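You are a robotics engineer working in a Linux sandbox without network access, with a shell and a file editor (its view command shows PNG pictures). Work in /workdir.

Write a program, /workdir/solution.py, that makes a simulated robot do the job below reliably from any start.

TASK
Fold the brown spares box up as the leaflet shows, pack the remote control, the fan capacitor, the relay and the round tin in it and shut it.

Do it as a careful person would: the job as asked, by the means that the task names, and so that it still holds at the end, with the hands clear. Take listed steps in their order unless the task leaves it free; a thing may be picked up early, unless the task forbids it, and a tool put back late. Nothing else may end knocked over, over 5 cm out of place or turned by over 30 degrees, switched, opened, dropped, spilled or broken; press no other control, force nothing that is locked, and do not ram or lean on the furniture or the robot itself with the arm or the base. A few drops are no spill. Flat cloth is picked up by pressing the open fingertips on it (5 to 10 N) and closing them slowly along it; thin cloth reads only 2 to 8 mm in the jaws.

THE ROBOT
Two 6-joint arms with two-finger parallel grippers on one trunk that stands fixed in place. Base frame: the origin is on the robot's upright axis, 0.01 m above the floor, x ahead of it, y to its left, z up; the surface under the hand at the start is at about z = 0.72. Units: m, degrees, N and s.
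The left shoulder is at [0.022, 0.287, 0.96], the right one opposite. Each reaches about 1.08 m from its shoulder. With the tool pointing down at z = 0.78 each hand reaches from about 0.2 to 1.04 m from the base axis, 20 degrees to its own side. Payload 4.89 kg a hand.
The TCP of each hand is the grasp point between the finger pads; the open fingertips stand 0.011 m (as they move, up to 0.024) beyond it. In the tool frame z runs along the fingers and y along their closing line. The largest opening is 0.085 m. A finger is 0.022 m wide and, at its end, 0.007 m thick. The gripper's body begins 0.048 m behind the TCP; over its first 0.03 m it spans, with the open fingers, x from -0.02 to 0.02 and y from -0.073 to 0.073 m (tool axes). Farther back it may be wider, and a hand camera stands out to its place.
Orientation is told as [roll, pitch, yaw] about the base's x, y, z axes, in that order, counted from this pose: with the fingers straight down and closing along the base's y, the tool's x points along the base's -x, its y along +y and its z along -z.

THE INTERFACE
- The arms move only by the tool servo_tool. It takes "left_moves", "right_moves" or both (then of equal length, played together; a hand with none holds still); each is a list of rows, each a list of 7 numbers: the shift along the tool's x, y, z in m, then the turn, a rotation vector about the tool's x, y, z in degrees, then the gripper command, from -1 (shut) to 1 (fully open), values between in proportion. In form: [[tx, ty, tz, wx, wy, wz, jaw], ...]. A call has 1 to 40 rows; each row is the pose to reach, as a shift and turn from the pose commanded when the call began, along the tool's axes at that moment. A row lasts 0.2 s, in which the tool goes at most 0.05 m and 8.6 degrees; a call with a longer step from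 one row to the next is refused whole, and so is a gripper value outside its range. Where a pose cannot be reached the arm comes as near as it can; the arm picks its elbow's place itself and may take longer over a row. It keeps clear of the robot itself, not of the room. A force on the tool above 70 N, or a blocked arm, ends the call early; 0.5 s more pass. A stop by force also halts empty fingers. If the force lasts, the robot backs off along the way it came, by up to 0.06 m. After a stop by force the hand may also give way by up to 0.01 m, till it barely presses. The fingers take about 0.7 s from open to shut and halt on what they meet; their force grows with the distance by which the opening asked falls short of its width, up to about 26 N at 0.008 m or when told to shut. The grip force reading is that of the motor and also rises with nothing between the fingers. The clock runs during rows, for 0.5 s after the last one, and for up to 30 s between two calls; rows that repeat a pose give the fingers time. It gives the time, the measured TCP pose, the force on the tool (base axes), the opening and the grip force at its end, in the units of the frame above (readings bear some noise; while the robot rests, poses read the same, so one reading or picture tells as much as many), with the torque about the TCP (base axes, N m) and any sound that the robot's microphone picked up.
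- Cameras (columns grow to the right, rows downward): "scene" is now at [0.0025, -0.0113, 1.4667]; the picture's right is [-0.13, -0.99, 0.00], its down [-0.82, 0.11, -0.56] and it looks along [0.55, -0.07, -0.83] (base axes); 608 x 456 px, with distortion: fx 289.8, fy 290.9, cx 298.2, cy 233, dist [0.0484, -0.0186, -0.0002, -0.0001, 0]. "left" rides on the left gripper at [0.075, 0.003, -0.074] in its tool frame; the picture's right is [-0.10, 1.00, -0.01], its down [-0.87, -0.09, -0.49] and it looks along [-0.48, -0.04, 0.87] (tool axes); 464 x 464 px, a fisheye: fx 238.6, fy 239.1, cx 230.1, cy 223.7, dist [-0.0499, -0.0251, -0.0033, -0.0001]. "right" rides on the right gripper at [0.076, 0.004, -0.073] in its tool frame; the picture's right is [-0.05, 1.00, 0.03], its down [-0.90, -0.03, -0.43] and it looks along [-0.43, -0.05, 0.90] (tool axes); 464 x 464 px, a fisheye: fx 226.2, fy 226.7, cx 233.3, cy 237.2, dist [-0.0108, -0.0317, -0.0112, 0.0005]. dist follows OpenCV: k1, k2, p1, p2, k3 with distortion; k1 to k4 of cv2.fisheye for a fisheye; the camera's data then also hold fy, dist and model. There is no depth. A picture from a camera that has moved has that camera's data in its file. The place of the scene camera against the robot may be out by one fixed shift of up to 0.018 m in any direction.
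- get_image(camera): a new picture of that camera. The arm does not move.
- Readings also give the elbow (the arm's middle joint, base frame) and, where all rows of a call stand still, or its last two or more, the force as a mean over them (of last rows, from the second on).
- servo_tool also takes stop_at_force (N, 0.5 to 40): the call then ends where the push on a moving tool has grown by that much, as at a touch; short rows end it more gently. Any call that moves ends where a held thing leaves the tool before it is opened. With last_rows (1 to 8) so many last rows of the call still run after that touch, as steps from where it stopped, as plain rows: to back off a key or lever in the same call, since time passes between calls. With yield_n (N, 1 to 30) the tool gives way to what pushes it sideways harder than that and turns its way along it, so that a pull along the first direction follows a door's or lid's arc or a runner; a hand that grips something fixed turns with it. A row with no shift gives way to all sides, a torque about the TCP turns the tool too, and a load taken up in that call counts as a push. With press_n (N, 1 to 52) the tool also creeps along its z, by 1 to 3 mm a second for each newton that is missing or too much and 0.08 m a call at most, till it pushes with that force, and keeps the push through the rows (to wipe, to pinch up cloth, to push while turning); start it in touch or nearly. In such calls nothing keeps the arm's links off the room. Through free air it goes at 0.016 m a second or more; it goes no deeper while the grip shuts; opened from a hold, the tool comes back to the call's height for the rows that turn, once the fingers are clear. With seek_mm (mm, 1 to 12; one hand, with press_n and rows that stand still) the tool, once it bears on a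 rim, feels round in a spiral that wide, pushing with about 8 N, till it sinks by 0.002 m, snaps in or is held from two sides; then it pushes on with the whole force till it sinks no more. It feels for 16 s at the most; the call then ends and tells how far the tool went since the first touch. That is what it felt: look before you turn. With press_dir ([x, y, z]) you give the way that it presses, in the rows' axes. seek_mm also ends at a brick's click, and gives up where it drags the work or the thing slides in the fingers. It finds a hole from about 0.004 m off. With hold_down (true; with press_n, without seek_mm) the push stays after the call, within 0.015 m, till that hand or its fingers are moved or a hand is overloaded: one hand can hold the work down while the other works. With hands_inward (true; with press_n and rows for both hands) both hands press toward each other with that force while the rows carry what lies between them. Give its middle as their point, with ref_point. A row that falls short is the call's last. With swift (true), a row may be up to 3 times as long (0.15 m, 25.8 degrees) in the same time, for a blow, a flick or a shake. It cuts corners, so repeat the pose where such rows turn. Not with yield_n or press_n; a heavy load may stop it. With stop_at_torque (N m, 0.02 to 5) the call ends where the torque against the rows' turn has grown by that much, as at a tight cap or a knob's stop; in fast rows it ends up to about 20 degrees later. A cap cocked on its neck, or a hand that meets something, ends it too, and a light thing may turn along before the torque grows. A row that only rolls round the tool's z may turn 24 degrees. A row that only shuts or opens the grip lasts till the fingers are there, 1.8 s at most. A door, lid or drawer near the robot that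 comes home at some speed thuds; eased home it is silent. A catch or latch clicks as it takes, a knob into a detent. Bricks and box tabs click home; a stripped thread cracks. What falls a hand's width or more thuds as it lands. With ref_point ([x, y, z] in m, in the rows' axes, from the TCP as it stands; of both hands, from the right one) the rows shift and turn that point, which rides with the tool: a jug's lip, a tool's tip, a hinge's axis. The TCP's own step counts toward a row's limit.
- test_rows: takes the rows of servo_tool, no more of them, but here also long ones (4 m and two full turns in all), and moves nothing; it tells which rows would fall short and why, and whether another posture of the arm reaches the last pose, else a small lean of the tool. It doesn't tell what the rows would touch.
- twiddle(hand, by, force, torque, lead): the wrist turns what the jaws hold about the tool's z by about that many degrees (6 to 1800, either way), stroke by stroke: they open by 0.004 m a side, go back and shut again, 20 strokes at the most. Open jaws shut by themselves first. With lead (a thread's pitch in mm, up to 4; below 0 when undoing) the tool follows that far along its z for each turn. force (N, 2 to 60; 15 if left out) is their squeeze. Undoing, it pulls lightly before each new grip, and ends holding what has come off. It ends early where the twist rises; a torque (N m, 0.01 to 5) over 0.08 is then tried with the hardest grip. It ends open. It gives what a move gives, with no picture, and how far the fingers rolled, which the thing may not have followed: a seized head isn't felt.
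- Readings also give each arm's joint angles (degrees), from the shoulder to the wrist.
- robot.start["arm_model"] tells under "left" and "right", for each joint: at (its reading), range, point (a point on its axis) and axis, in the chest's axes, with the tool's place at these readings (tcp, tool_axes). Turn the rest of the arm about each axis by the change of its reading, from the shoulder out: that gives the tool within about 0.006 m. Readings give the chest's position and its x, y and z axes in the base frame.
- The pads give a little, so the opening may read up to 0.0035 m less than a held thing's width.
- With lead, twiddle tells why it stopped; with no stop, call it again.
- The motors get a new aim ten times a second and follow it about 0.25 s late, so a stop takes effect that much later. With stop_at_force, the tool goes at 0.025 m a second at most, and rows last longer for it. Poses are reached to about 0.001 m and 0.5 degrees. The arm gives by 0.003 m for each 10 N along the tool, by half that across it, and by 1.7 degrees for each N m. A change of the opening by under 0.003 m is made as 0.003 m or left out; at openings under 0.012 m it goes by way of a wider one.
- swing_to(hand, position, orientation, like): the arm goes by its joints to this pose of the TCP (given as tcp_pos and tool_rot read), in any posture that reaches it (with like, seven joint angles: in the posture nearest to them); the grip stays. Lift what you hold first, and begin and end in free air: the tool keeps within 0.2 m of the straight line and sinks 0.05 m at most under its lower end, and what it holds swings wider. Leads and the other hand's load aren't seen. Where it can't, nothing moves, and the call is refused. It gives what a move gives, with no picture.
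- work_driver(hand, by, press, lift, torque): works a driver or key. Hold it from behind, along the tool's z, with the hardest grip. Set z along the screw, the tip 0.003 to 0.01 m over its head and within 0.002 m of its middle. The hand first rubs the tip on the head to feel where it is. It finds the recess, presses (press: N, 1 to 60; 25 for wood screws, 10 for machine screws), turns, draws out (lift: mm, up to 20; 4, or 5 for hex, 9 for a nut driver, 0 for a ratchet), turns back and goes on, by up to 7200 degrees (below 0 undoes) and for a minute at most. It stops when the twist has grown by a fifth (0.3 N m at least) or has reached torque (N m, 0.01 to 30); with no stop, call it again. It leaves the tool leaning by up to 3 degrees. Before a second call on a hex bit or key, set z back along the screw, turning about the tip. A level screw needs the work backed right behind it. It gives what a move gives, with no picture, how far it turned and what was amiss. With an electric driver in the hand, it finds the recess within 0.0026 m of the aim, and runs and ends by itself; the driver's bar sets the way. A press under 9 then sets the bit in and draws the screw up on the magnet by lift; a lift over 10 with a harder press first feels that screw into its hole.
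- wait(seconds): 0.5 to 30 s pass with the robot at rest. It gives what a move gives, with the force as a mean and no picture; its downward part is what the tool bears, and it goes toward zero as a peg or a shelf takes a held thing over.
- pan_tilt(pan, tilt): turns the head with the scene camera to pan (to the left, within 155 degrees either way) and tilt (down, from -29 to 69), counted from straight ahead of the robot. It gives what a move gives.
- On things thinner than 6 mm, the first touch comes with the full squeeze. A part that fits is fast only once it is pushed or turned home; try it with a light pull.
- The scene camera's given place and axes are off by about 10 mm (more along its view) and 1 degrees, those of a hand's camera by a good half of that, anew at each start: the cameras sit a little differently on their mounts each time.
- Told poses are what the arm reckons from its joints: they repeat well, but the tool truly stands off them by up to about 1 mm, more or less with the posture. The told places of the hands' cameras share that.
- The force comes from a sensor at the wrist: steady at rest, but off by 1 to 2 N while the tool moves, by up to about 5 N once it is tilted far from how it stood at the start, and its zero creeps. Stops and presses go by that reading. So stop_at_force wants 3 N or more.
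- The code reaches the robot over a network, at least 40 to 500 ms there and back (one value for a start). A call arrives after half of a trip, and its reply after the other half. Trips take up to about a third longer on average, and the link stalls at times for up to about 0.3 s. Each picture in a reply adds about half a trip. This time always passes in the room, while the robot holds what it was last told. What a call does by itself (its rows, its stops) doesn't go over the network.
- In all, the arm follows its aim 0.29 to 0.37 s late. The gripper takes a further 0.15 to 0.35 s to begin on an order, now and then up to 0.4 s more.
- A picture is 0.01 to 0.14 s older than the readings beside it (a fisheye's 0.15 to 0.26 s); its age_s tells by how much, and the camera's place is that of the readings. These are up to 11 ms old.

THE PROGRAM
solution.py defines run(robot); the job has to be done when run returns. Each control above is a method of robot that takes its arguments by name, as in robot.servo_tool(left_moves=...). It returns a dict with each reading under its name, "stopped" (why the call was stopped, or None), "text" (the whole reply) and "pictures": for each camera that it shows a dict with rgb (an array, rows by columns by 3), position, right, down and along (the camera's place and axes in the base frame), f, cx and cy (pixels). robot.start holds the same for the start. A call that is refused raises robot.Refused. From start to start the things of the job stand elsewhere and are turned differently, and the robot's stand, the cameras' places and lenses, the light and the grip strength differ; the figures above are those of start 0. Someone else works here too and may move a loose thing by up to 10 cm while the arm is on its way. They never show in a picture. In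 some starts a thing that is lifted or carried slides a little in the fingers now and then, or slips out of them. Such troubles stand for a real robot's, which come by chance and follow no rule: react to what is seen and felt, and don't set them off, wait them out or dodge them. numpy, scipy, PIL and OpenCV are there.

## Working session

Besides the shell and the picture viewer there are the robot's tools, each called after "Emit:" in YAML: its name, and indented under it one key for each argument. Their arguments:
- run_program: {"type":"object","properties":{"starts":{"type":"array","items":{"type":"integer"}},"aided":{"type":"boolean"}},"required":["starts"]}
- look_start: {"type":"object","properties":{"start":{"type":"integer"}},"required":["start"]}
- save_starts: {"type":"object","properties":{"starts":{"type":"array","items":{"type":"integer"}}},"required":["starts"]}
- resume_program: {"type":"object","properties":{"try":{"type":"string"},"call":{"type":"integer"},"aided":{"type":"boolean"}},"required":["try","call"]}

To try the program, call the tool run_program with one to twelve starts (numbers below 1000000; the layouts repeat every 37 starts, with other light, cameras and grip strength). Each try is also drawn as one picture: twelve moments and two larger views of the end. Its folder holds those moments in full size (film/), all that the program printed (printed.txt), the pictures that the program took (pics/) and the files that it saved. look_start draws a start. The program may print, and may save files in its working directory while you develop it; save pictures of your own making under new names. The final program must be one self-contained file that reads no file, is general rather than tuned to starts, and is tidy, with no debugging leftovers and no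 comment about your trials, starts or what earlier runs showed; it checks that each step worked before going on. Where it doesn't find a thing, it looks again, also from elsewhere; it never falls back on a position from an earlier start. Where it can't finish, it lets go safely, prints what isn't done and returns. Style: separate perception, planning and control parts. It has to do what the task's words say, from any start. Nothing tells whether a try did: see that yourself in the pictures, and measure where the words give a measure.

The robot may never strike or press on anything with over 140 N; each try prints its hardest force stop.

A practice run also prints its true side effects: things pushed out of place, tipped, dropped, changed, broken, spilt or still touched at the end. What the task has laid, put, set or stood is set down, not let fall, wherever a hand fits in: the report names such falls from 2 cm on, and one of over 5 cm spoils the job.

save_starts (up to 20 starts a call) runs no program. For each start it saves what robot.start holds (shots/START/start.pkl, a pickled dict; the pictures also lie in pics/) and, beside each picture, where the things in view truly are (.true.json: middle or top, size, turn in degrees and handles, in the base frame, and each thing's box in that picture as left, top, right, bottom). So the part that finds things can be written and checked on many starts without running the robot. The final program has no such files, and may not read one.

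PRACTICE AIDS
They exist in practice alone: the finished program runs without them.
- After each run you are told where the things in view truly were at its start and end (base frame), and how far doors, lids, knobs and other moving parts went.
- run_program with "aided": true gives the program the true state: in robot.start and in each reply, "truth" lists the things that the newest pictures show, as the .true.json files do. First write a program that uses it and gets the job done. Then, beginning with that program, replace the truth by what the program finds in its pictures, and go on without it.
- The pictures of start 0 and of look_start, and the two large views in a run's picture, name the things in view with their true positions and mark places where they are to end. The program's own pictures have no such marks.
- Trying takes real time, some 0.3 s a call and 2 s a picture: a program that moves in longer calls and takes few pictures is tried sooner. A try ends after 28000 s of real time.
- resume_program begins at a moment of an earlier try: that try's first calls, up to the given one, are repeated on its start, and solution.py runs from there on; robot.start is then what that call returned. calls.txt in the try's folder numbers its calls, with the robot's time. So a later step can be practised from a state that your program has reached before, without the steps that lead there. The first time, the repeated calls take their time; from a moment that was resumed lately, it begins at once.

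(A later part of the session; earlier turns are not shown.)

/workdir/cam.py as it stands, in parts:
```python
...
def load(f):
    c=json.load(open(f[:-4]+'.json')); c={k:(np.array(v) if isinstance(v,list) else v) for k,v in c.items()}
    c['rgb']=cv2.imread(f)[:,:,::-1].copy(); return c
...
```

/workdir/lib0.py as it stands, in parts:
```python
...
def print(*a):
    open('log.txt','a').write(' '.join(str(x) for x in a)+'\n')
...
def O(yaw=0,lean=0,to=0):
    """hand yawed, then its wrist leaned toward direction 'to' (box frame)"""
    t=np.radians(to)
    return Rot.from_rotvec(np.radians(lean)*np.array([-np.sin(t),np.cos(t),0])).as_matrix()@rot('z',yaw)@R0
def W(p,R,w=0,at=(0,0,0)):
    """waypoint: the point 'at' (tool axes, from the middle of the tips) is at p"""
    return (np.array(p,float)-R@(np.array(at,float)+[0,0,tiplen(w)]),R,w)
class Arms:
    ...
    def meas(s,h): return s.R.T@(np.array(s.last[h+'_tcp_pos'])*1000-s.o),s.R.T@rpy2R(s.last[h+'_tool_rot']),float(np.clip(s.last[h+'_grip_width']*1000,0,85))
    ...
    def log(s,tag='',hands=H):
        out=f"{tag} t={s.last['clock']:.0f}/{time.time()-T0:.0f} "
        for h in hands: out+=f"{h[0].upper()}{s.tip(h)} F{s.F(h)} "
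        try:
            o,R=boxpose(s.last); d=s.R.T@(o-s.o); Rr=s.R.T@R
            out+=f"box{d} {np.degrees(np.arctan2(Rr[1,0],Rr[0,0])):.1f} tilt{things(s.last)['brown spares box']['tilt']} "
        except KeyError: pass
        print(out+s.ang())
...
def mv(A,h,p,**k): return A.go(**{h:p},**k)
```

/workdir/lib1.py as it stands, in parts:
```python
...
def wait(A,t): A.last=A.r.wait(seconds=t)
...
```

Emit:
resume_program:
  try: "046_start6"
  call: 207
  aided: true

```text
start 6: the program ran to its end; ended at 542 s after 15 calls; force stops 0; side effects: none; picture: runs/047_start6/film.png
truly, at the start (base frame, m): brown spares box middle [0.706, 0.164, 0.724], turned -34.0 degrees; remote control middle [0.39, -0.173, 0.736], turned -148.0 degrees; brown spares box inside top [0.707, 0.166, 0.726], turned -34.0 degrees; fan capacitor middle [0.477, -0.215, 0.737], turned -2.0 degrees; relay middle [0.457, -0.154, 0.737], turned -102.0 degrees; round tin middle [0.471, -0.098, 0.736], turned -61.0 degrees; brown spares box left back ear middle [0.658, 0.314, 0.724], turned to 0.0 degrees (shut 90.0, open 0.0); brown spares box left side middle [0.603, 0.233, 0.724], turned to -0.0 degrees (shut 90.0, open 0.0); brown spares box left lid wing middle [0.722, 0.388, 0.724], turned to 0.0 degrees (shut 90.0, open 0.0); brown spares box back wall middle [0.761, 0.246, 0.724], turned to -0.0 degrees (shut 90.0, open 0.0); brown spares box left front ear middle [0.549, 0.152, 0.724], turned to -0.0 degrees (shut 90.0, open 0.0); brown spares box lid middle [0.813, 0.323, 0.724], turned to -0.0 degrees (shut 90.0, open 0.0); brown spares box front wall middle [0.651, 0.083, 0.724], turned to -0.0 degrees (shut 90.0, open 0.0); blue picking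 tray middle [0.433, -0.169, 0.729], turned -174.0 degrees; brown spares box wall top middle [0.634, 0.058, 0.724], turned to -0.0 degrees (shut 90.0, open 0.0); brown spares box lid flap middle [0.862, 0.396, 0.724], turned to 0.0 degrees (shut 90.0, open 0.0)
truly, at the end (base frame, m): brown spares box middle [0.712, 0.168, 0.724], turned 10.0 degrees; remote control middle [0.39, -0.173, 0.736], turned -148.0 degrees; brown spares box inside top [0.712, 0.169, 0.726], turned 10.0 degrees; fan capacitor middle [0.477, -0.215, 0.737], turned -2.0 degrees; relay middle [0.457, -0.154, 0.737], turned -102.0 degrees; round tin middle [0.471, -0.098, 0.736], turned -61.0 degrees; brown spares box wall top middle [0.724, 0.1, 0.777], turned to 87.5 degrees (shut 90.0, open 0.0); brown spares box front wall middle [0.725, 0.097, 0.751], turned to 89.5 degrees (shut 90.0, open 0.0); brown spares box inner wall middle [0.724, 0.104, 0.751], turned to 91.7 degrees (shut 90.0, open 0.0); brown spares box lid flap middle [0.723, 0.108, 0.757], turned to 88.0 degrees (shut 90.0, open 0.0); brown spares box lid middle [0.711, 0.175, 0.778], turned to 91.6 degrees (shut 90.0, open 0.0); brown spares box back wall middle [0.7, 0.239, 0.751], turned to 87.6 degrees (shut 90.0, open 0.0); brown spares box left back ear middle [0.634, 0.224, 0.751], turned to 89.4 degrees (shut 90.0, open 0.0); brown spares box left lid wing middle [0.622, 0.156, 0.758], turned to 92.8 degrees (shut 90.0, open 0.0); brown spares box right lid wing middle [0.802, 0.187, 0.758], turned to 92.4 degrees (shut 90.0, open 0.0); brown spares box right side middle [0.808, 0.184, 0.751], turned to 89.3 degrees (shut 90.0, open 0.0)
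truly, parts that move: brown spares box left back ear turns from 90 (shut) to 0 (open) degrees: 0 at the start, 0 to 91 on the way, 89.4 at the end; brown spares box left side turns from 90 (shut) to 0 (open) degrees: -0 at the start, -0 to 89.2 on the way, 89.2 at the end; brown spares box left lid wing turns from 90 (shut) to 0 (open) degrees: 0 at the start, 0 to 156.8 on the way, 92.8 at the end; brown spares box back wall turns from 90 (shut) to 0 (open) degrees: -0 at the start, -0 to 90.5 on the way, 87.6 at the end; brown spares box left front ear turns from 90 (shut) to 0 (open) degrees: -0 at the start, -0 to -0 on the way, -0 at the end; brown spares box lid turns from 90 (shut) to 0 (open) degrees: -0 at the start, -0.4 to 91.7 on the way, 91.6 at the end; brown spares box front wall turns from 90 (shut) to 0 (open) degrees: -0 at the start, -0 to 89.9 on the way, 89.5 at the end; brown spares box wall top turns from 90 (shut) to 0 (open) degrees: -0 at the start, -0 to 89.3 on the way, 87.5 at the end
```

```bash
cd /workdir && ./LL | sed -E 's/ (LW|RW)=92\.[0-9]//g' | cut -c1-250; ./P 3 0.9; cat runs/047_start6/calls.txt | tail -16 | tr '\n' ';'
```

```text
runs/047_start6
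start t=509/92 L[127.  198.5 140.9] F[-2.3  0.3  0.5] R[ -0.4 -81.4  24.3] F[ 1.3 -0.5 -0.6] box[ 0.   0.  -0.2] -0.0 tilt0 LID=-0.3 FL=67.6
  hop gap 283 reach 273 158 q7 -64 96 gap 293 l: r:RFE4,FW1
at t=513/95 L[  0.2 214.7  80.6] F[-2.7 -1.2  1.6] R[ -0.6 -81.6  24.4] F[ 0.8 -1.2 -0.5] box[ 0.7 -0.4 -0.2] -0.2 tilt0 LID=-0.4 FL=68.0
b90 t=517/101 L[ 0.3 69.4 89.8] F[-3.   1.6  3.1] R[ -0.4 -81.7  24.4] F[ 0.9 -2.9 -0.7] box[ 0.8 -0.6 -0.2] 0.2 tilt0 BW=90.5 LID=11.9
l67 t=520/106 L[ 0.6 40.8 63.1] F[-1.2  1.3  1.8] R[ -0.4 -81.4  24.6] F[ 0.5 -2.4 -0.4] box[ 0.8 -0.6 -0.2] 0.2 tilt0 BW=90.5 LID=64.9 FL=67.7
r t=522/110 L[ 0.5 40.6 63.3] F[-2.1 -0.   2.1] R[  0.5 -87.5  94.8] F[ 1.2 -1.3 -0.9] box[ 0.5 -2.9 -0.2] -0.4 tilt0 BW=90.5 LID=63.9 FL=67.7
in t=526/116 L[ 0.5 41.1 63.3] F[-2.1  2.   1.7] R[  0.4 -62.6  71.2] F[ 1.5 -4.  -1.5] box[ 0.7  2.5 -0.2] -0.4 tilt0 BW=89.7 LID=66.6 FL=102.8
l75 t=528/119 L[ 0.4 39.1 57. ] F[-1.1  0.2  3. ] R[  0.3 -66.4  64.2] F[ 1.3 -0.6 -0.9] box[ 0.4  2.6 -0.2] -0.5 tilt0 BW=90.1 LID=73.9 FL=98.5
back t=530/122 L[ 0.3 39.2 56.9] F[-1.2  0.3  2.6] R[  0.2 -96.9  37.3] F[ 1.3 -1.2 -0.5] box[ 0.7  2.5 -0.2] -0.2 tilt0 BW=89.8 LID=74.2 FL=98.2
l87 t=532/126 L[ 0.5 38.8 43.2] F[-1.1  0.5  2.6] R[  0.2 -96.9  37.4] F[ 1.1 -1.  -0.1] box[ 0.6  2.2 -0.2] -0.2 tilt0 BW=88.8 LID=86.4 FL=92.6
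l92 t=536/131 L[ 0.6 38.6 37.3] F[-1.4 -0.   2.5] R[  0.2 -96.9  37.4] F[ 1.  -1.1 -0.2] box[ 0.5  1.5 -0.2] -0.2 tilt0 BW=88.3 LID=91.7 FL=88.2
off t=542/136 L[  0.5  68.  136.1] F[-1.7 -0.1  0.1] R[  0.2 -96.9  37.4] F[ 1.7 -1.3 -0.2] box[ 0.5  1.5 -0.2] -0.2 tilt0 BW=87.6 LID=91.6 FL=88.0
207 508.6 s wait;208 512.8 s servo_tool;209 516.6 s servo_tool;210 519.5 s servo_tool;211 520.8 s servo_tool;212 520.9 s get_image;213 522.1 s wait;214 525.8 s servo_tool;215 527.8 s servo_tool;216 527.8 s get_image;217 530.0 s servo_tool;218 532.4 s servo_tool;219 535.5 s servo_tool;220 538.4 s servo_tool;221 542.0 s wait;222 542.1 s get_image;
```

View /workdir/v/a.png

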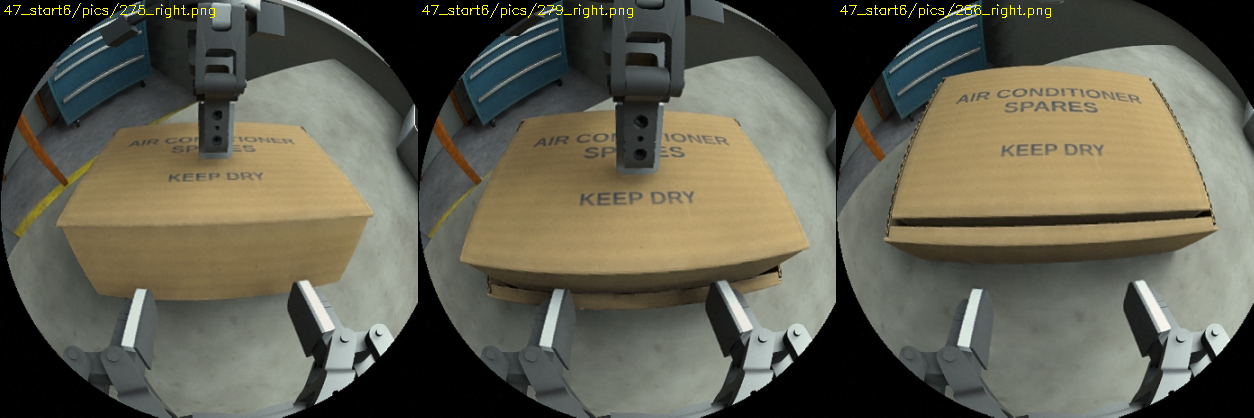

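```bash
cd /workdir && cat > e.py <<'E'
def run(robot):
    A=Arms(robot); A.o[2]=723; A.cmd={h:A.meas(h) for h in H}; h='left'; A.log('start'); lg=A.log
    for i in range(3): wait(A,12); lg('w')
    Rr=O(-90,45,-90)
    mv(A,'right',W((0,-73.5,45),Rr,70,at=(11,0,0)),v=5)
    g=lambda y,z:W((0,y,z),O(0,14,90),85,at=(0,42.5,0))
    mv(A,h,[g(85,90),g(85,39)]); mv(A,h,g(71,39),v=2,hold=2); lg('bw')
    mv(A,h,g(72,33),v=1,hold=2); lg('dn'); wait(A,5)
    mv(A,h,[g(72,39),g(85,39)],v=3); mv(A,h,g(100,140)); lg('off')
    for i in range(2): wait(A,12); lg('w')
E
cat lib0.py lib1.py e.py > solution.py
```

```text
(no output)
```

Emit:
resume_program:
  try: "047_start6"
  call: 221
  aided: true

```text
start 6: the program ran to its end; ended at 623 s after 12 calls; force stops 0; side effects: none; picture: runs/048_start6/film.png
truly, at the start (base frame, m): brown spares box middle [0.706, 0.164, 0.724], turned -34.0 degrees; remote control middle [0.39, -0.173, 0.736], turned -148.0 degrees; brown spares box inside top [0.707, 0.166, 0.726], turned -34.0 degrees; fan capacitor middle [0.477, -0.215, 0.737], turned -2.0 degrees; relay middle [0.457, -0.154, 0.737], turned -102.0 degrees; round tin middle [0.471, -0.098, 0.736], turned -61.0 degrees; brown spares box left back ear middle [0.658, 0.314, 0.724], turned to 0.0 degrees (shut 90.0, open 0.0); brown spares box left side middle [0.603, 0.233, 0.724], turned to -0.0 degrees (shut 90.0, open 0.0); brown spares box left lid wing middle [0.722, 0.388, 0.724], turned to 0.0 degrees (shut 90.0, open 0.0); brown spares box back wall middle [0.761, 0.246, 0.724], turned to -0.0 degrees (shut 90.0, open 0.0); brown spares box left front ear middle [0.549, 0.152, 0.724], turned to -0.0 degrees (shut 90.0, open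 0.0); brown spares box lid middle [0.813, 0.323, 0.724], turned to -0.0 degrees (shut 90.0, open 0.0); brown spares box front wall middle [0.651, 0.083, 0.724], turned to -0.0 degrees (shut 90.0, open 0.0); blue picking tray middle [0.433, -0.169, 0.729], turned -174.0 degrees; brown spares box wall top middle [0.634, 0.058, 0.724], turned to -0.0 degrees (shut 90.0, open 0.0); brown spares box lid flap middle [0.862, 0.396, 0.724], turned to 0.0 degrees (shut 90.0, open 0.0)
truly, at the end (base frame, m): remote control middle [0.39, -0.173, 0.736], turned -148.0 degrees; fan capacitor middle [0.477, -0.215, 0.737], turned -2.0 degrees; relay middle [0.457, -0.154, 0.737], turned -102.0 degrees; round tin middle [0.471, -0.098, 0.736], turned -61.0 degrees; brown spares box wall top middle [0.724, 0.101, 0.777], turned to 87.5 degrees (shut 90.0, open 0.0); brown spares box front wall middle [0.725, 0.098, 0.751], turned to 89.5 degrees (shut 90.0, open 0.0); brown spares box lid flap middle [0.723, 0.109, 0.761], turned to 89.3 degrees (shut 90.0, open 0.0); brown spares box inner wall middle [0.724, 0.105, 0.751], turned to 91.7 degrees (shut 90.0, open 0.0); brown spares box lid middle [0.711, 0.175, 0.78], turned to 90.1 degrees (shut 90.0, open 0.0); brown spares box left lid wing middle [0.622, 0.155, 0.76], turned to 92.8 degrees (shut 90.0, open 0.0); brown spares box right lid wing middle [0.801, 0.188, 0.76], turned to 92.4 degrees (shut 90.0, open 0.0); brown spares box back wall middle [0.699, 0.24, 0.751], turned to 87.4 degrees (shut 90.0, open 0.0); brown spares box left side middle [0.617, 0.151, 0.751], turned to 89.3 degrees (shut 90.0, open 0.0); brown spares box right side middle [0.807, 0.186, 0.751], turned to 89.3 degrees (shut 90.0, open 0.0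); box leaflet middle [0.947, -0.179, 0.855], turned -147.0 degrees; blue picking tray middle [0.433, -0.169, 0.729], turned -174.0 degrees
truly, parts that move: brown spares box left back ear turns from 90 (shut) to 0 (open) degrees: 0 at the start, 0 to 90.9 on the way, 89.4 at the end; brown spares box left side turns from 90 (shut) to 0 (open) degrees: -0 at the start, -0 to 89.3 on the way, 89.3 at the end; brown spares box left lid wing turns from 90 (shut) to 0 (open) degrees: 0 at the start, 0 to 92.8 on the way, 92.8 at the end; brown spares box back wall turns from 90 (shut) to 0 (open) degrees: -0 at the start, -0 to 90.5 on the way, 87.4 at the end; brown spares box left front ear turns from 90 (shut) to 0 (open) degrees: -0 at the start, -0 to -0 on the way, -0 at the end; brown spares box lid turns from 90 (shut) to 0 (open) degrees: -0 at the start, -0.4 to 91.7 on the way, 90.1 at the end; brown spares box front wall turns from 90 (shut) to 0 (open) degrees: -0 at the start, -0 to 89.5 on the way, 89.5 at the end; brown spares box wall top turns from 90 (shut) to 0 (open) degrees: -0 at the start, -0 to 87.6 on the way, 87.5 at the end
```

```bash
cd /workdir && ./L | cut -c1-300
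```

```text
runs/048_start6
start t=542/45 L[ -0.1  66.5 136.1] F[-1.7 -0.1  0.1] R[ -0.  -98.7  37.3] F[ 1.7 -1.3 -0.2] box[ 0.   0.  -0.2] 0.0 tilt0 FW=89.5 WT=87.5 IW=91.7 LBE=89.4 RBE=89.4 BW=87.6 LID=91.6 LW=92.8 RW=92.4 FL=88.0
w t=555/54 L[ -0.1  66.5 136.1] F[-1.5 -0.1  0.3] R[ -0.  -98.7  37.3] F[ 1.4 -1.2 -0.1] box[ 0.   0.  -0.2] 0.0 tilt0 FW=89.5 WT=87.5 IW=91.7 LBE=89.4 RBE=89.4 BW=87.6 LID=91.6 LW=92.8 RW=92.4 FL=88.0
w t=567/62 L[ -0.1  66.5 136.1] F[-1.2  0.  -0.2] R[ -0.  -98.7  37.3] F[ 1.6 -1.3 -0.1] box[ 0.   0.  -0.2] 0.0 tilt0 FW=89.5 WT=87.5 IW=91.7 LBE=89.4 RBE=89.4 BW=87.6 LID=91.6 LW=92.8 RW=92.4 FL=88.0
w t=580/71 L[ -0.1  66.5 136.1] F[-1.3 -0.3  0. ] R[ -0.  -98.7  37.3] F[ 1.1 -1.4 -0.3] box[ 0.   0.  -0.2] 0.0 tilt0 FW=89.5 WT=87.5 IW=91.7 LBE=89.4 RBE=89.4 BW=87.6 LID=91.6 LW=92.8 RW=92.4 FL=88.0
bw t=586/78 L[-1.2 30.8 50.1] F[-0.8  2.5 -0.4] R[  0.1 -82.1  37.3] F[ 1.5 -3.7 -1.8] box[-0.5 -0.9 -0.2] 0.4 tilt0 FW=89.5 WT=87.5 IW=91.7 LBE=89.6 RBE=89.6 BW=89.6 LID=89.5 LW=92.8 RW=92.4 FL=90.5
dn t=589/82 L[-0.5 31.6 44.5] F[-1.   0.5  1.6] R[  0.  -81.6  37.4] F[ 1.5 -2.1 -1.1] box[-0.4 -0.3 -0.2] 0.4 tilt0 FW=89.5 WT=87.5 IW=91.7 LBE=89.6 RBE=89.6 BW=89.5 LID=90.3 LW=92.8 RW=92.4 FL=89.8
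off t=598/96 L[ -1.3  59.6 150.9] F[-0.7 -0.1 -1.1] R[ -0.  -81.3  37.2] F[ 1.5 -0.9 -1.2] box[-0.2  0.8 -0.2] 0.4 tilt0 LS=89.3 RS=89.3 FW=89.5 WT=87.5 IW=91.7 BW=87.4 LID=90.1 LW=92.8 RW=92.4 FL=89.3
w t=611/105 L[ -1.2  59.4 150.8] F[-0.8  0.2 -0.7] R[ -0.  -81.4  37.2] F[ 1.6 -0.4 -0.8] box[-0.2  0.8 -0.2] 0.4 tilt0 LS=89.3 RS=89.3 FW=89.5 WT=87.5 IW=91.7 BW=87.4 LID=90.1 LW=92.8 RW=92.4 FL=89.3
w t=623/114 L[ -1.2  59.4 150.8] F[-0.3  0.1 -0.9] R[ -0.  -81.4  37.2] F[ 1.2 -0.8 -0.9] box[-0.2  0.8 -0.2] 0.4 tilt0 LS=89.3 RS=89.3 FW=89.5 WT=87.5 IW=91.7 BW=87.4 LID=90.1 LW=92.8 RW=92.4 FL=89.3
```

```bash
cd /workdir && cat ov.py; python3 ov.py; python3 - <<'E'
import json,glob
S=set()
for i in range(37):
    for f in glob.glob(f'shots/{i}/pics/*scene.true.json'):
        t=json.load(open(f)); t=t.get('things',t) if isinstance(t,dict) else t
        for x in t:
            if x['name']=='brown spares box': S.add(str(x.get('size')))
print(S)
E
```

```text
import numpy as np,cv2
from cam import *; from tr import *
import lib0
ims=[]
for s in range(37):
    T=truth(s); o,R=lib0.boxpose({'truth':list(T.values())})
    c=load(f'shots/{s}/pics/000_scene.png'); res=0.005
    im=ortho(c,[1.3,1.0,o[2]/1000],[0,-1,0],[-1,0,0],330,240,res)[:,:,::-1].copy()
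    f=lambda p:(int((1000-p[1])/5),int((1300-p[0])/5))
    P=np.array([[-150,-127],[-98,-127],[-94,-185],[94,-185],[98,-127],[150,-127],[150,127],[139,229],[80,302],[-80,302],[-139,229],[-150,127]])
    cv2.polylines(im,[np.array([f(o[:2]+R[:2,:2]@p) for p in P])],True,(0,255,0))
    for b,col in (((60,420),(0,0,255)),((60,-420),(255,255,0))): cv2.circle(im,f(b),920//5,col)
    cv2.putText(im,str(s),(5,20),0,0.7,(0,255,255),2); ims.append(im)
    out=f'{s:2d} o={o.round()} '
    for b in ((60,420),(60,-420)):
        q=R[:2,:2].T@(np.array(b)-o[:2]); out+=f' {q.round()} d={np.hypot(*q):.0f} a={np.degrees(np.arctan2(q[1],q[0]))%360:.0f} |'
    print(out)
ims+= [ims[0]*0]*(42-37)
cv2.imwrite('v/m.png',np.vstack([np.hstack(ims[i:i+6]) for i in range(0,42,6)]))
 0 o=[591.  76. 720.]  [-625. -100.] d=633 a=189 | [ -62. -724.] d=726 a=265 |
 1 o=[484. 466. 730.]  [-422.  -62.] d=427 a=188 | [-391. -901.] d=982 a=247 |
 2 o=[725. 167. 729.]  [-704. -105.] d=712 a=188 | [-293. -837.] d=887 a=251 |
 3 o=[702.  52. 728.]  [-677. -297.] d=739 a=204 | [  -2. -797.] d=797 a=270 |
 4 o=[845. 256. 730.]  [-790.  137.] d=802 a=170 | [-760. -703.] d=1035 a=223 |
 5 o=[746. 113. 721.]  [-688. -303.] d=751 a=204 | [ -65. -866.] d=869 a=266 |
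 6 o=[706. 164. 723.]  [-679. -148.] d=695 a=192 | [-210. -845.] d=871 a=256 |
 7 o=[446. 588. 734.]  [-381. -179.] d=421 a=205 | [ -356. -1019.] d=1079 a=251 |
 8 o=[759.  44. 735.]  [-735. -300.] d=794 a=202 | [ -87. -835.] d=839 a=264 |
 9 o=[771. 213. 727.]  [-705. -226.] d=741 a=198 | [-235. -922.] d=952 a=256 |
10 o=[705.  37. 728.]  [-722. -204.] d=750 a=196 | [-113. -783.] d=791 a=262 |
11 o=[444. 523. 734.]  [-398.    2.] d=398 a=180 | [-619. -809.] d=1018 a=233 |
12 o=[796.  81. 723.]  [-810.   37.] d=811 a=177 | [-493. -741.] d=890 a=236 |
13 o=[783. 168. 731.]  [-683. -346.] d=765 a=207 | [ -78. -929.] d=932 a=265 |
14 o=[807. 118. 732.]  [-762. -263.] d=806 a=199 | [-210. -896.] d=921 a=257 |
15 o=[754. 177. 738.]  [-643. -355.] d=735 a=209 | [ -17. -915.] d=915 a=269 |
16 o=[762.  37. 736.]  [-706. -376.] d=799 a=208 | [  -4. -838.] d=838 a=270 |
17 o=[745.  88. 733.]  [-761.   -2.] d=761 a=180 | [-393. -757.] d=853 a=243 |
18 o=[372. 468. 732.]  [-279. -147.] d=315 a=208 | [  -6. -941.] d=941 a=270 |
19 o=[644. 209. 733.]  [-525.  331.] d=620 a=148 | [-705. -490.] d=858 a=215 |
20 o=[512. 456. 735.]  [-441. -106.] d=453 a=193 | [-310. -935.] d=986 a=252 |
21 o=[670. 173. 735.]  [-609. -249.] d=658 a=202 | [ -22. -850.] d=851 a=269 |
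22 o=[463. 501. 736.]  [-347. -219.] d=411 a=212 | [  -47. -1004.] d=1005 a=267 |
23 o=[733.  51. 724.]  [-754. -144.] d=768 a=191 | [-220. -792.] d=822 a=254 |
24 o=[756. 200. 737.]  [-631. -367.] d=730 a=210 | [ -10. -932.] d=932 a=269 |
25 o=[766.  51. 724.]  [-789. -107.] d=797 a=188 | [-304. -792.] d=849 a=249 |
26 o=[527. 258. 732.]  [-485.   96.] d=494 a=169 | [-370. -736.] d=823 a=243 |
27 o=[642.  61. 729.]  [-669.  142.] d=684 a=168 | [-386. -649.] d=755 a=239 |
28 o=[765. 179. 733.]  [-672. -322.] d=745 a=206 | [ -83. -921.] d=925 a=265 |
29 o=[753. -35. 736.]  [-809. -183.] d=829 a=193 | [-205. -766.] d=793 a=255 |
30 o=[758. 235. 730.]  [-676. -253.] d=722 a=200 | [-190. -938.] d=957 a=259 |
31 o=[682. -24. 732.]  [-763.  -28.] d=764 a=182 | [-250. -693.] d=737 a=250 |
32 o=[705.  40. 728.]  [-679.  315.] d=749 a=155 | [-597. -521.] d=792 a=221 |
33 o=[507. 468. 739.]  [-448.  -44.] d=450 a=186 | [-456. -884.] d=994 a=243 |
34 o=[680. -73. 722.]  [-772.  176.] d=792 a=167 | [-409. -581.] d=711 a=235 |
35 o=[694. 153. 724.]  [-688.    3.] d=688 a=180 | [-364. -773.] d=854 a=245 |
36 o=[785. 169. 720.]  [-755.  134.] d=767 a=170 | [-623. -696.] d=934 a=228 |
{'[0.193, 0.143, 0.003]'}
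```

View /workdir/v/m.png

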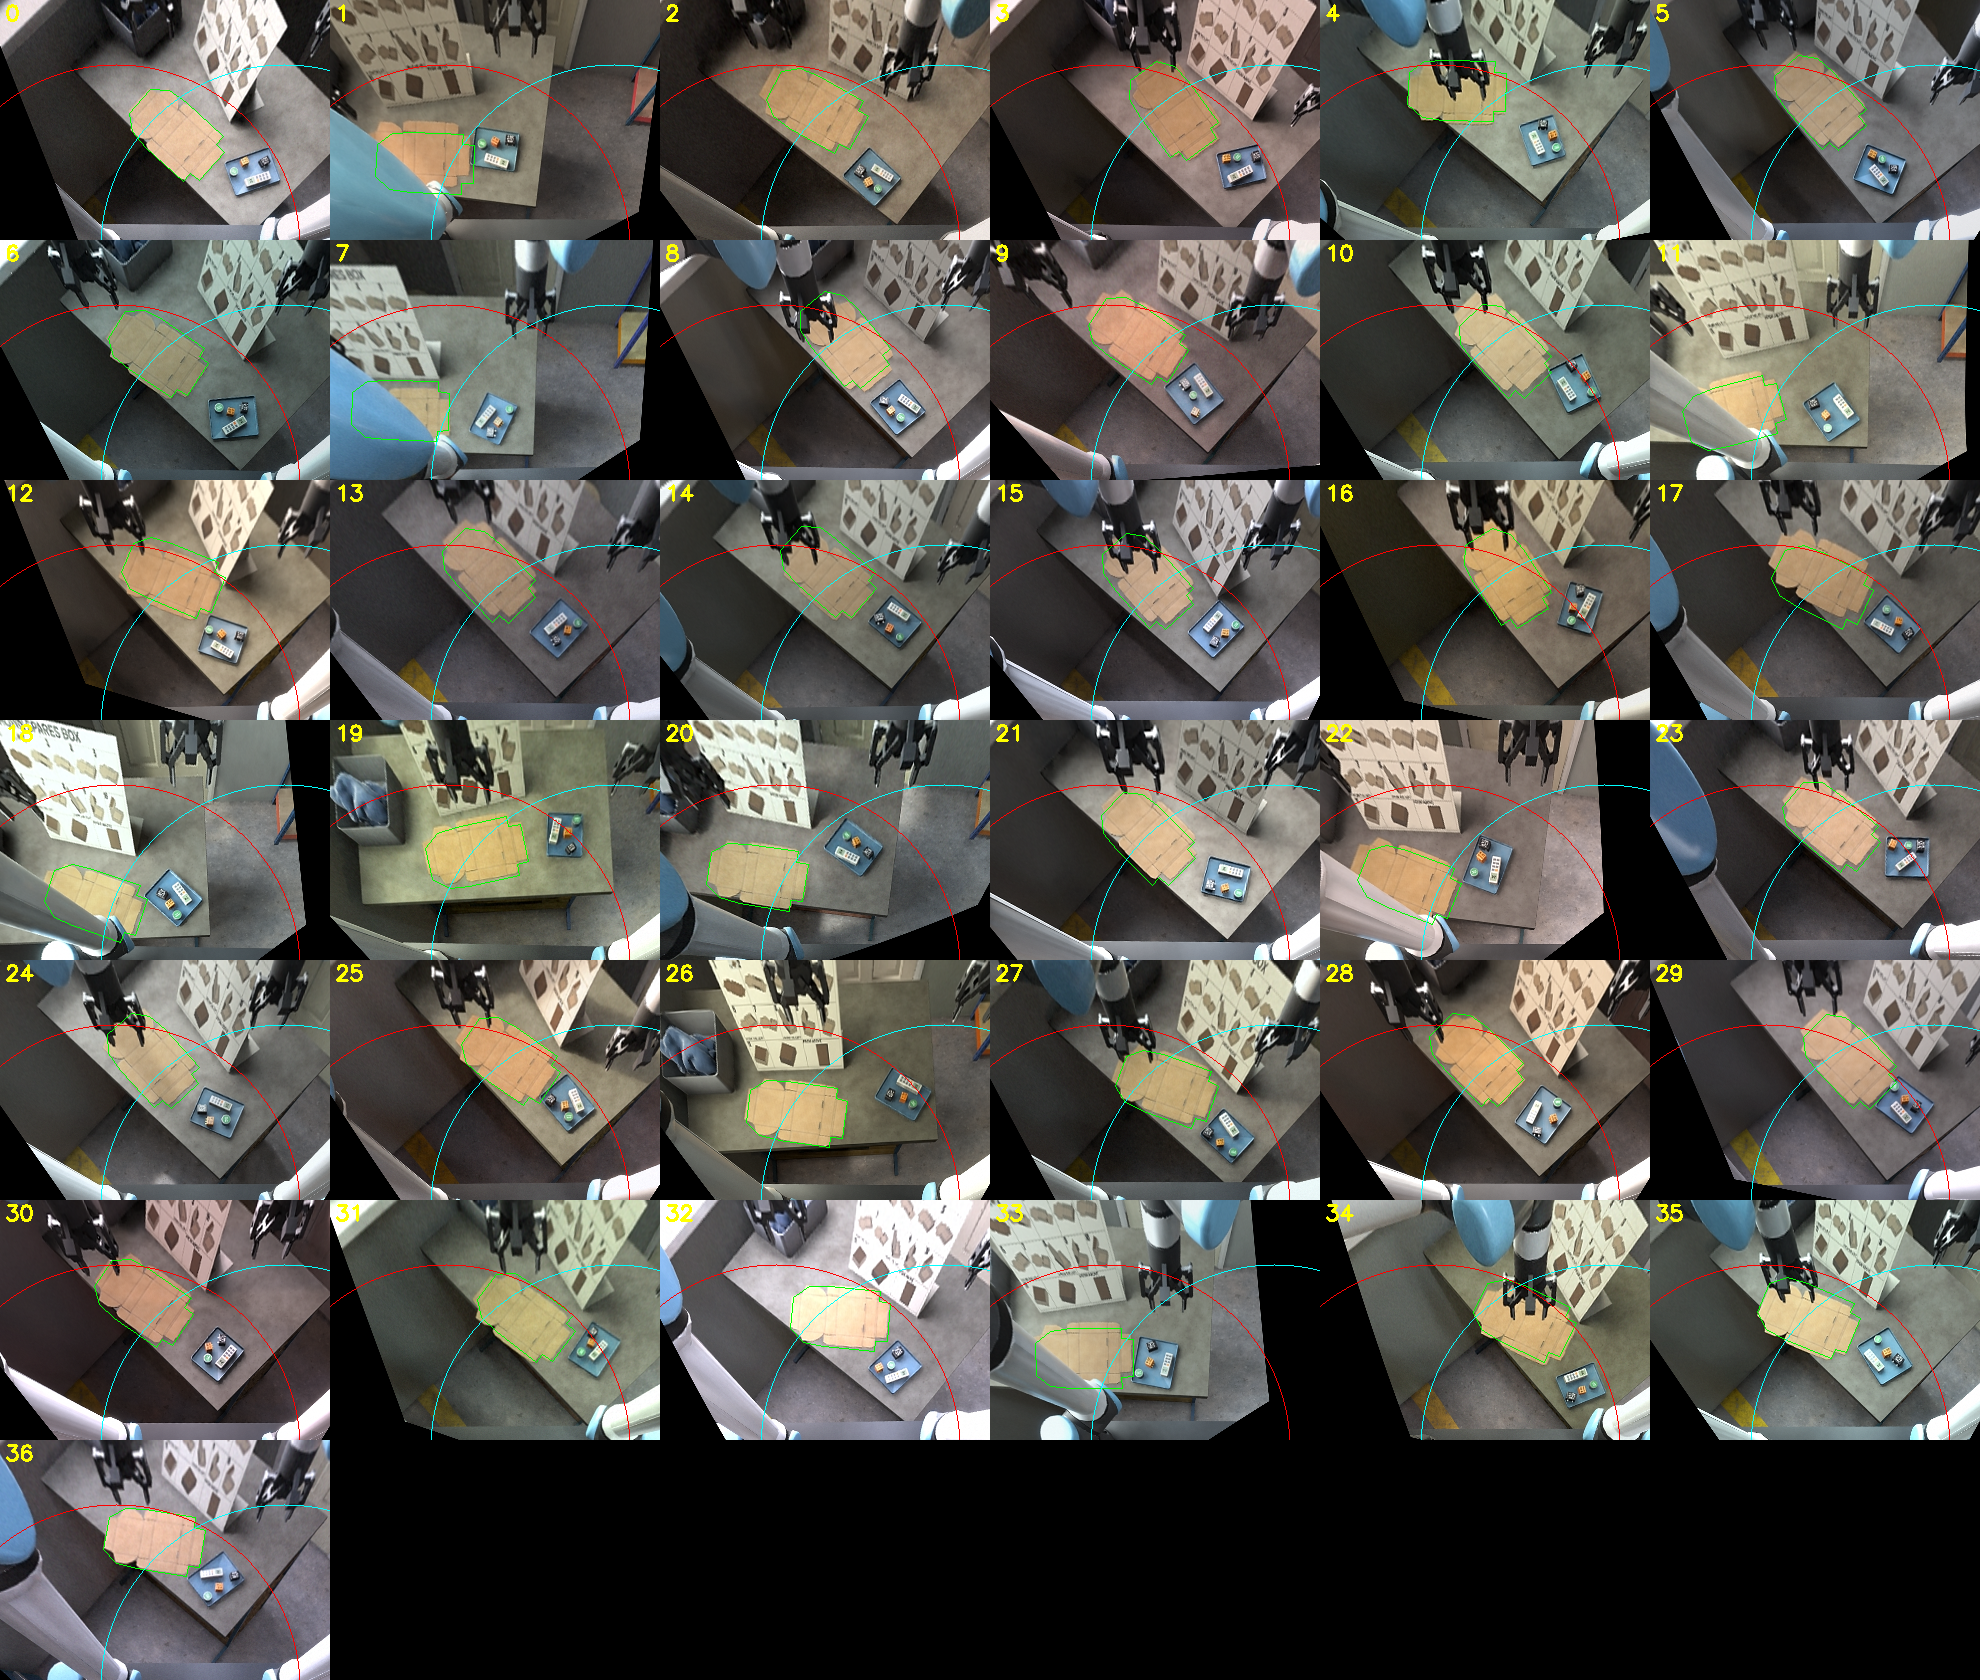

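```bash
cd /workdir && for r in 021_start6 025_start6 027_start6; do echo == $r; grep -v 'hop gap\|sweep reach' runs/$r/log.txt | sed -E 's/ t=[0-9/]*//; s/ tilt0//; s/ +/ /g' | cut -c1-190 | head -17; done; ls runs/047_start6/pics; cat tr.py; sed -n '/^def run/,$p' runs/020_start6/solution.py
```

```text
== 021_start6
start L[-139.3 -1.5 18.3] F[ 0. -0.2 0.5] R[ 17.2 -44.7 10.4] F[-3.7 -6.3 41.5] box[0. 0. 0.] 0.0 LS=80.9 LFE=-0.8 LBE=-0.8
edge L[159.2 21.5 1.6] F[18.6 1. 0.6] R[ 16.8 -44.6 10.4] F[-4.6 -6.1 42.2] box[-0.7 -0. 0. ] 0.4 LS=80.9 RS=0.4 LFE=-0.8
arc L[155. 21.9 20.3] F[18.8 1.5 2.8] R[ 16.6 -44.5 10.3] F[-4.5 -5.8 42.1] box[-1. 0.3 0. ] 0.6 LS=80.9 RS=21.3 LFE=-0.8
rel L[165.5 21.2 2.7] F[-0.7 -0.2 0.6] R[ 16.7 -44.4 10.4] F[-4.5 -6.1 42.3] box[-1. 0.3 0. ] 0.6 LS=80.9 RS=5.3 LFE=-0.8
edge L[159.2 21.3 1.3] F[16.4 0. 1.8] R[ 16.7 -44.4 10.3] F[-5. -5.4 42.4] box[-1. 0.3 0. ] 0.6 LS=80.9 RS=5.4 LFE=-0.8
arc L[135.1 21.2 37.6] F[ 6.6 -0.8 5.4] R[ 16.8 -44.4 10.3] F[-4.5 -4.8 41.7] box[-1. 0.3 0. ] 0.6 LS=80.9 RS=59.5 LFE=-0.8
to140 L[72.6 21.5 35.2] F[ 5.6 -0.5 2.5] R[ 16.8 -44.4 10.3] F[-4.4 -4.9 41.7] box[-1. 0.3 0. ] 0.6 LS=80.9 RS=136.8 LFE=-0.8 RFE=-3.9 RBE=-3.8
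rel L[128.8 21.5 31.1] F[-0.8 -0.7 0. ] R[ 16.8 -44.2 10.3] F[-4.5 -4.7 41.8] box[-1. 0.3 0. ] 0.6 LS=80.9 RS=80.4 LFE=-0.8 RFE=-0.9 RBE=-0.9
hold L[ 0.2 46.1 6.2] F[-5. -4.8 22.1] R[ 129.7 -108.6 69.4] F[ 0.5 -0.4 -0.5] box[0. 0. 0.] 0.0 LS=80.9 RS=80.4 RFE=-0.9 LBE=-0.8 RBE=-0.9
to90 L[-0.1 47.6 6.1] F[-5.1 -1.4 21.8] R[ 59. -79.6 11.4] F[ 1.5 -1.5 -0.4] box[-1.9 1.6 0. ] -1.7 LS=80.9 RS=86.9 RFE=90.8 LBE=-0.8 RBE=-0.9
to140 L[ 0.2 47.7 6.1] F[-4.7 -1.2 20.8] R[ 64.9 -43.9 9.5] F[-0.2 -0.8 0.3] box[-1.7 1.7 0. ] -1.7 LS=80.9 RS=79.7 RFE=146.2 LBE=-0.8 RBE=-0.9
rel L[ 0.5 47.7 6.1] F[-4.1 -1.1 20.6] R[ 71.2 -100.3 10. ] F[-0.2 0.7 -0.3] box[-1.6 1.6 0. ] -1.6 LS=80.9 RS=78.1 RFE=86.3 LBE=-0.8 RBE=-0.9
to90 L[ 1.5 47.8 6.5] F[ 1.6 0.7 19.2] R[-58.2 -79.6 12. ] F[ 0.6 -1.5 -0.7] box[1.7 2.9 0. ] -0.2 LS=86.7 RS=78.1 LFE=86.3 RFE=86.3 LBE=-0.8 RBE=-0.9
to140 L[ 1.4 47.8 6.5] F[ 1.5 1. 19.5] R[-64.2 -43.1 10.6] F[ 1.7 -0.4 0. ] box[1.7 2.9 0. ] -0.2 LS=81.4 RS=78.1 LFE=141.9 RFE=86.3 LBE=-0.8 RBE=-0.9
rel L[ 1.4 47.6 6.5] F[ 0.7 0.5 19.3] R[ -70.9 -100.1 10.9] F[ 1.3 0.6 -1. ] box[1.5 2.7 0. ] -0.4 LS=78.0 RS=78.1 LFE=83.3 LBE=-0.8 RBE=-0.9
== 025_start6
start L[-0.2 45.1 6.4] F[ 0.7 0.5 19. ] R[ -71.2 -100.7 91.1] F[ 0.2 0.8 -1.3] box[0. 0. 0.] 0.0 LS=78.0 RS=78.1 LFE=83.3 LBE=-0.8 RBE=-0.9
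edge R[ 0.5 -193.6 -0.1] F[ -0.3 -11.9 6.7] box[0. 0. 0.] 0.0 LS=78.0 RS=78.1 LFE=83.2 RFE=86.3 LBE=-0.8 RBE=-0.9
arc R[ 0.7 -175.5 55.9] F[-0.7 -6.6 1.2] box[0.5 0.6 0. ] 0.1 LS=78.0 RS=78.1 LFE=83.2 RFE=86.3 FW=17.7 WT=14.2 IW=13.0 LBE=-0.8 RBE=-0.9
rel R[ 0.1 -198.1 3.2] F[1. 0.7 0.1] box[0.4 0.8 0. ] 0.3 LS=78.0 RS=78.1 LFE=83.2 FW=4.4 WT=1.0 IW=1.1 LBE=-0.8 RBE=-0.9
edge R[ 0.3 -192.9 -0.1] F[ 0.8 -9.3 6.2] box[0.5 0.6 0. ] 0.1 LS=78.0 RS=78.1 LFE=83.2 RFE=86.3 FW=4.3 WT=1.0 IW=1.1 LBE=-0.8 RBE=-0.9
scoop R[ -0.4 -179.9 16. ] F[ 1.3 -0.5 -2.9] box[0.3 1. 0. ] 0.4 LS=78.0 RS=78.1 LFE=83.2 FW=11.7 WT=4.2 IW=3.6 LBE=-0.8 RBE=-0.9
in R[ 0.3 -168.2 26.5] F[ 2.4 -2.7 -3.4] box[0.3 1. 0. ] 0.4 LS=78.0 RS=78.1 LFE=83.2 RFE=86.3 FW=17.5 WT=7.7 IW=6.7 LBE=-0.8 RBE=-0.9
in R[ 0.6 -155.2 34.6] F[ 1.1 -0.9 -3.6] box[0.4 0.8 0. ] 0.3 LS=78.0 RS=78.1 LFE=83.2 RFE=86.3 FW=24.8 WT=8.5 IW=7.4 LBE=-0.8 RBE=-0.9
arc R[ 0.3 -115.5 68.4] F[-0. -2.4 -1.5] box[0.5 0.6 0. ] 0.1 LS=78.0 RS=78.1 LFE=83.2 RFE=86.3 FW=60.7 WT=6.8 IW=5.7 LBE=-0.8 RBE=-0.9
up R[ 0.8 -80.8 32.4] F[ 1.5 -4.1 0.1] box[0.4 0.8 0. ] 0.3 LS=77.4 RS=78.1 LFE=89.3 RFE=89.3 FW=88.8 WT=-0.5 IW=1.1 LBE=-0.8 RBE=-0.9
up R[ 0.8 -79.5 32.2] F[ 0.1 -5.9 1.3] box[0.4 0.8 0. ] 0.3 LS=77.4 RS=78.1 LFE=90.3 RFE=90.4 FW=90.5 WT=-0.5 IW=1.1 LBE=-0.8 RBE=-0.9
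rel R[ 0.1 -139.4 25.8] F[ 0.8 -0.1 -1.6] box[0.4 0.8 0. ] 0.3 LS=77.4 RS=78.1 LFE=83.3 RFE=86.3 FW=50.6 WT=-0.5 IW=1.1 LBE=-0.8 RBE=-0.9
rel R[ 0.3 -205.8 49.6] F[ 0.7 0.1 -1.6] box[0.4 0.8 0. ] 0.3 LS=77.4 RS=78.1 LFE=83.2 FW=50.6 WT=-0.5 IW=1.1 LBE=-0.8 RBE=-0.9
== 027_start6
start L[-0.3 45.2 6.3] F[-0.5 2.2 19. ] R[ -1.4 -206.4 49.7] F[ 0.7 0.1 -1.6] box[0. 0. 0.] -0.0 LS=77.4 RS=78.1 LFE=83.2 FW=50.6 WT=-0.5 IW=1.1 LBE=-0.8 RBE=-0.9
up R[ 0.5 -104.5 82.3] F[ 1.1 -0.4 -1.5] box[-0.2 -0.1 0. ] 0.0 LS=77.1 RS=78.0 LFE=88.9 RFE=89.0 FW=87.5 WT=3.4 IW=2.8 LBE=-0.8 RBE=-0.9
b30 R[ 1. -80.8 79.6] F[ 1.2 -3.1 2.1] box[-0.2 -0.1 0. ] 0.0 LS=77.0 RS=77.9 LFE=105.6 RFE=106.7 FW=93.6 WT=11.1 IW=9.4 LBE=-0.8 RBE=-0.9
b60 R[ 0.9 -61.3 64.4] F[ 0.5 -1.7 3.4] box[-0.2 -0.1 0. ] 0.0 LS=76.8 RS=77.6 LFE=111.2 RFE=114.0 FW=94.6 WT=37.3 IW=13.5 LBE=-0.8 RBE=-0.9
b90 R[ 0.9 -52.7 49. ] F[ 1.1 -2.1 10. ] box[-0.3 -0.2 0. ] 0.1 LS=79.9 RS=79.8 LFE=115.1 RFE=115.2 FW=94.1 WT=52.1 IW=25.2 LBE=-0.8 RBE=-0.9
reach 289 219 q7 -64 -114 gap 51
b105 w50.4/49.0 f7.2 R[ 0.9 -51. 45.2] F[ 0.2 -2.7 18. ] box[-0.3 -0.2 0. ] 0.1 LS=81.3 RS=81.3 LFE=115.1 RFE=115.3 FW=93.6 WT=45.7 IW=40.7 LBE=-0.8 RBE=-0.9
reach 289 205 q7 -64 -115 gap 52
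b120 w45.2/43.3 f10.8 R[ 0.8 -50.5 45.9] F[-1.8 -0.9 27.3] box[-0.3 -0.2 0. ] 0.1 LS=82.2 RS=82.2 LFE=114.3 RFE=114.5 FW=92.9 WT=41.8 IW=49.4 LBE=-0.8 RBE=-0.9
reach 289 180 q7 -64 -115 gap 50
b135 w41.2/35.7 f20.9 R[ 0.8 -51.8 47.2] F[-2.2 1.8 33.2] box[-0.3 -0.2 0. ] 0.1 LS=83.4 RS=83.4 LFE=112.2 RFE=112.4 FW=92.3 WT=31.2 IW=66.4 LBE=-0.8 RBE=-0.9
reach 289 152 q7 -64 -115 gap 48
b150 w37.6/27.4 f32.0 R[ 0.9 -53.3 47.3] F[-2.3 3.1 40.1] box[-0.3 -0.2 0. ] 0.1 LS=84.8 RS=84.8 LFE=108.9 RFE=109.1 FW=91.6 WT=20.0 IW=83.7 LBE=-0.8 RBE=-0.9
reach 289 123 q7 -64 -114 gap 45
 !! ['stopped in row 5 (right hand): the held thing left the tool; the commanded pose is now the measured one']
ABORT L[-0.2 45.5 6.9] F[-0.7 -0.5 2.5] R[ 0.6 -62.9 20.1] F[ 1.1 -2.1 0.9] box[0.1 0.6 0. ] 0.2 LS=87.1 RS=87.1 LFE=89.5 RFE=89.5 FW=89.3 WT=51.7 IW=109.7 LBE=-0.8 RBE=-0.9
275_right.json
275_right.png
279_right.json
279_right.png
286_right.json
286_right.png
import json,pickle,numpy as np
def truth(s):
    T={}
    for c in ('scene','left','right'):
        for t in json.load(open(f'shots/{s}/pics/000_{c}.true.json'))['things']: T[t['name']]=t
    return T
def start(s): return pickle.load(open(f'shots/{s}/start.pkl','rb'))
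def run(robot):
    A=Arms(robot); A.log('start')
    side2(A,'left',-1,0,O(0))
    hold(A,'right',(20,-45),O(-90,50,-90)); rebase(A)
    side(A,'left',1,20,O(0,10,180)); rebase(A)
    mv(A,'right',up(A.cmd['right'],60))
    hold(A,'left',(0,45),O(-30,25,150),W((130,-110,90),O(-90,25,-90))); rebase(A)
    A.pic('right'); A.pic('left'); A.pic('right'); wait(A,.5)
    for n,sx in (('RFE',1),('LFE',-1)):
        Rh=O(-90,25,-90); ang=now(A); q=(sx*122,-110)
        hop(A,right=touch(n,{**ang,n:-15},q,Rh))
        sweep(A,'right',n,ang,q,Rh,range(0,91,10),0,0)
        sweep(A,'right',n,ang,q,Rh,range(100,141,10),6,60)
    mv(A,'right',up(A.cmd['right'],80)); A.pic('right')
```

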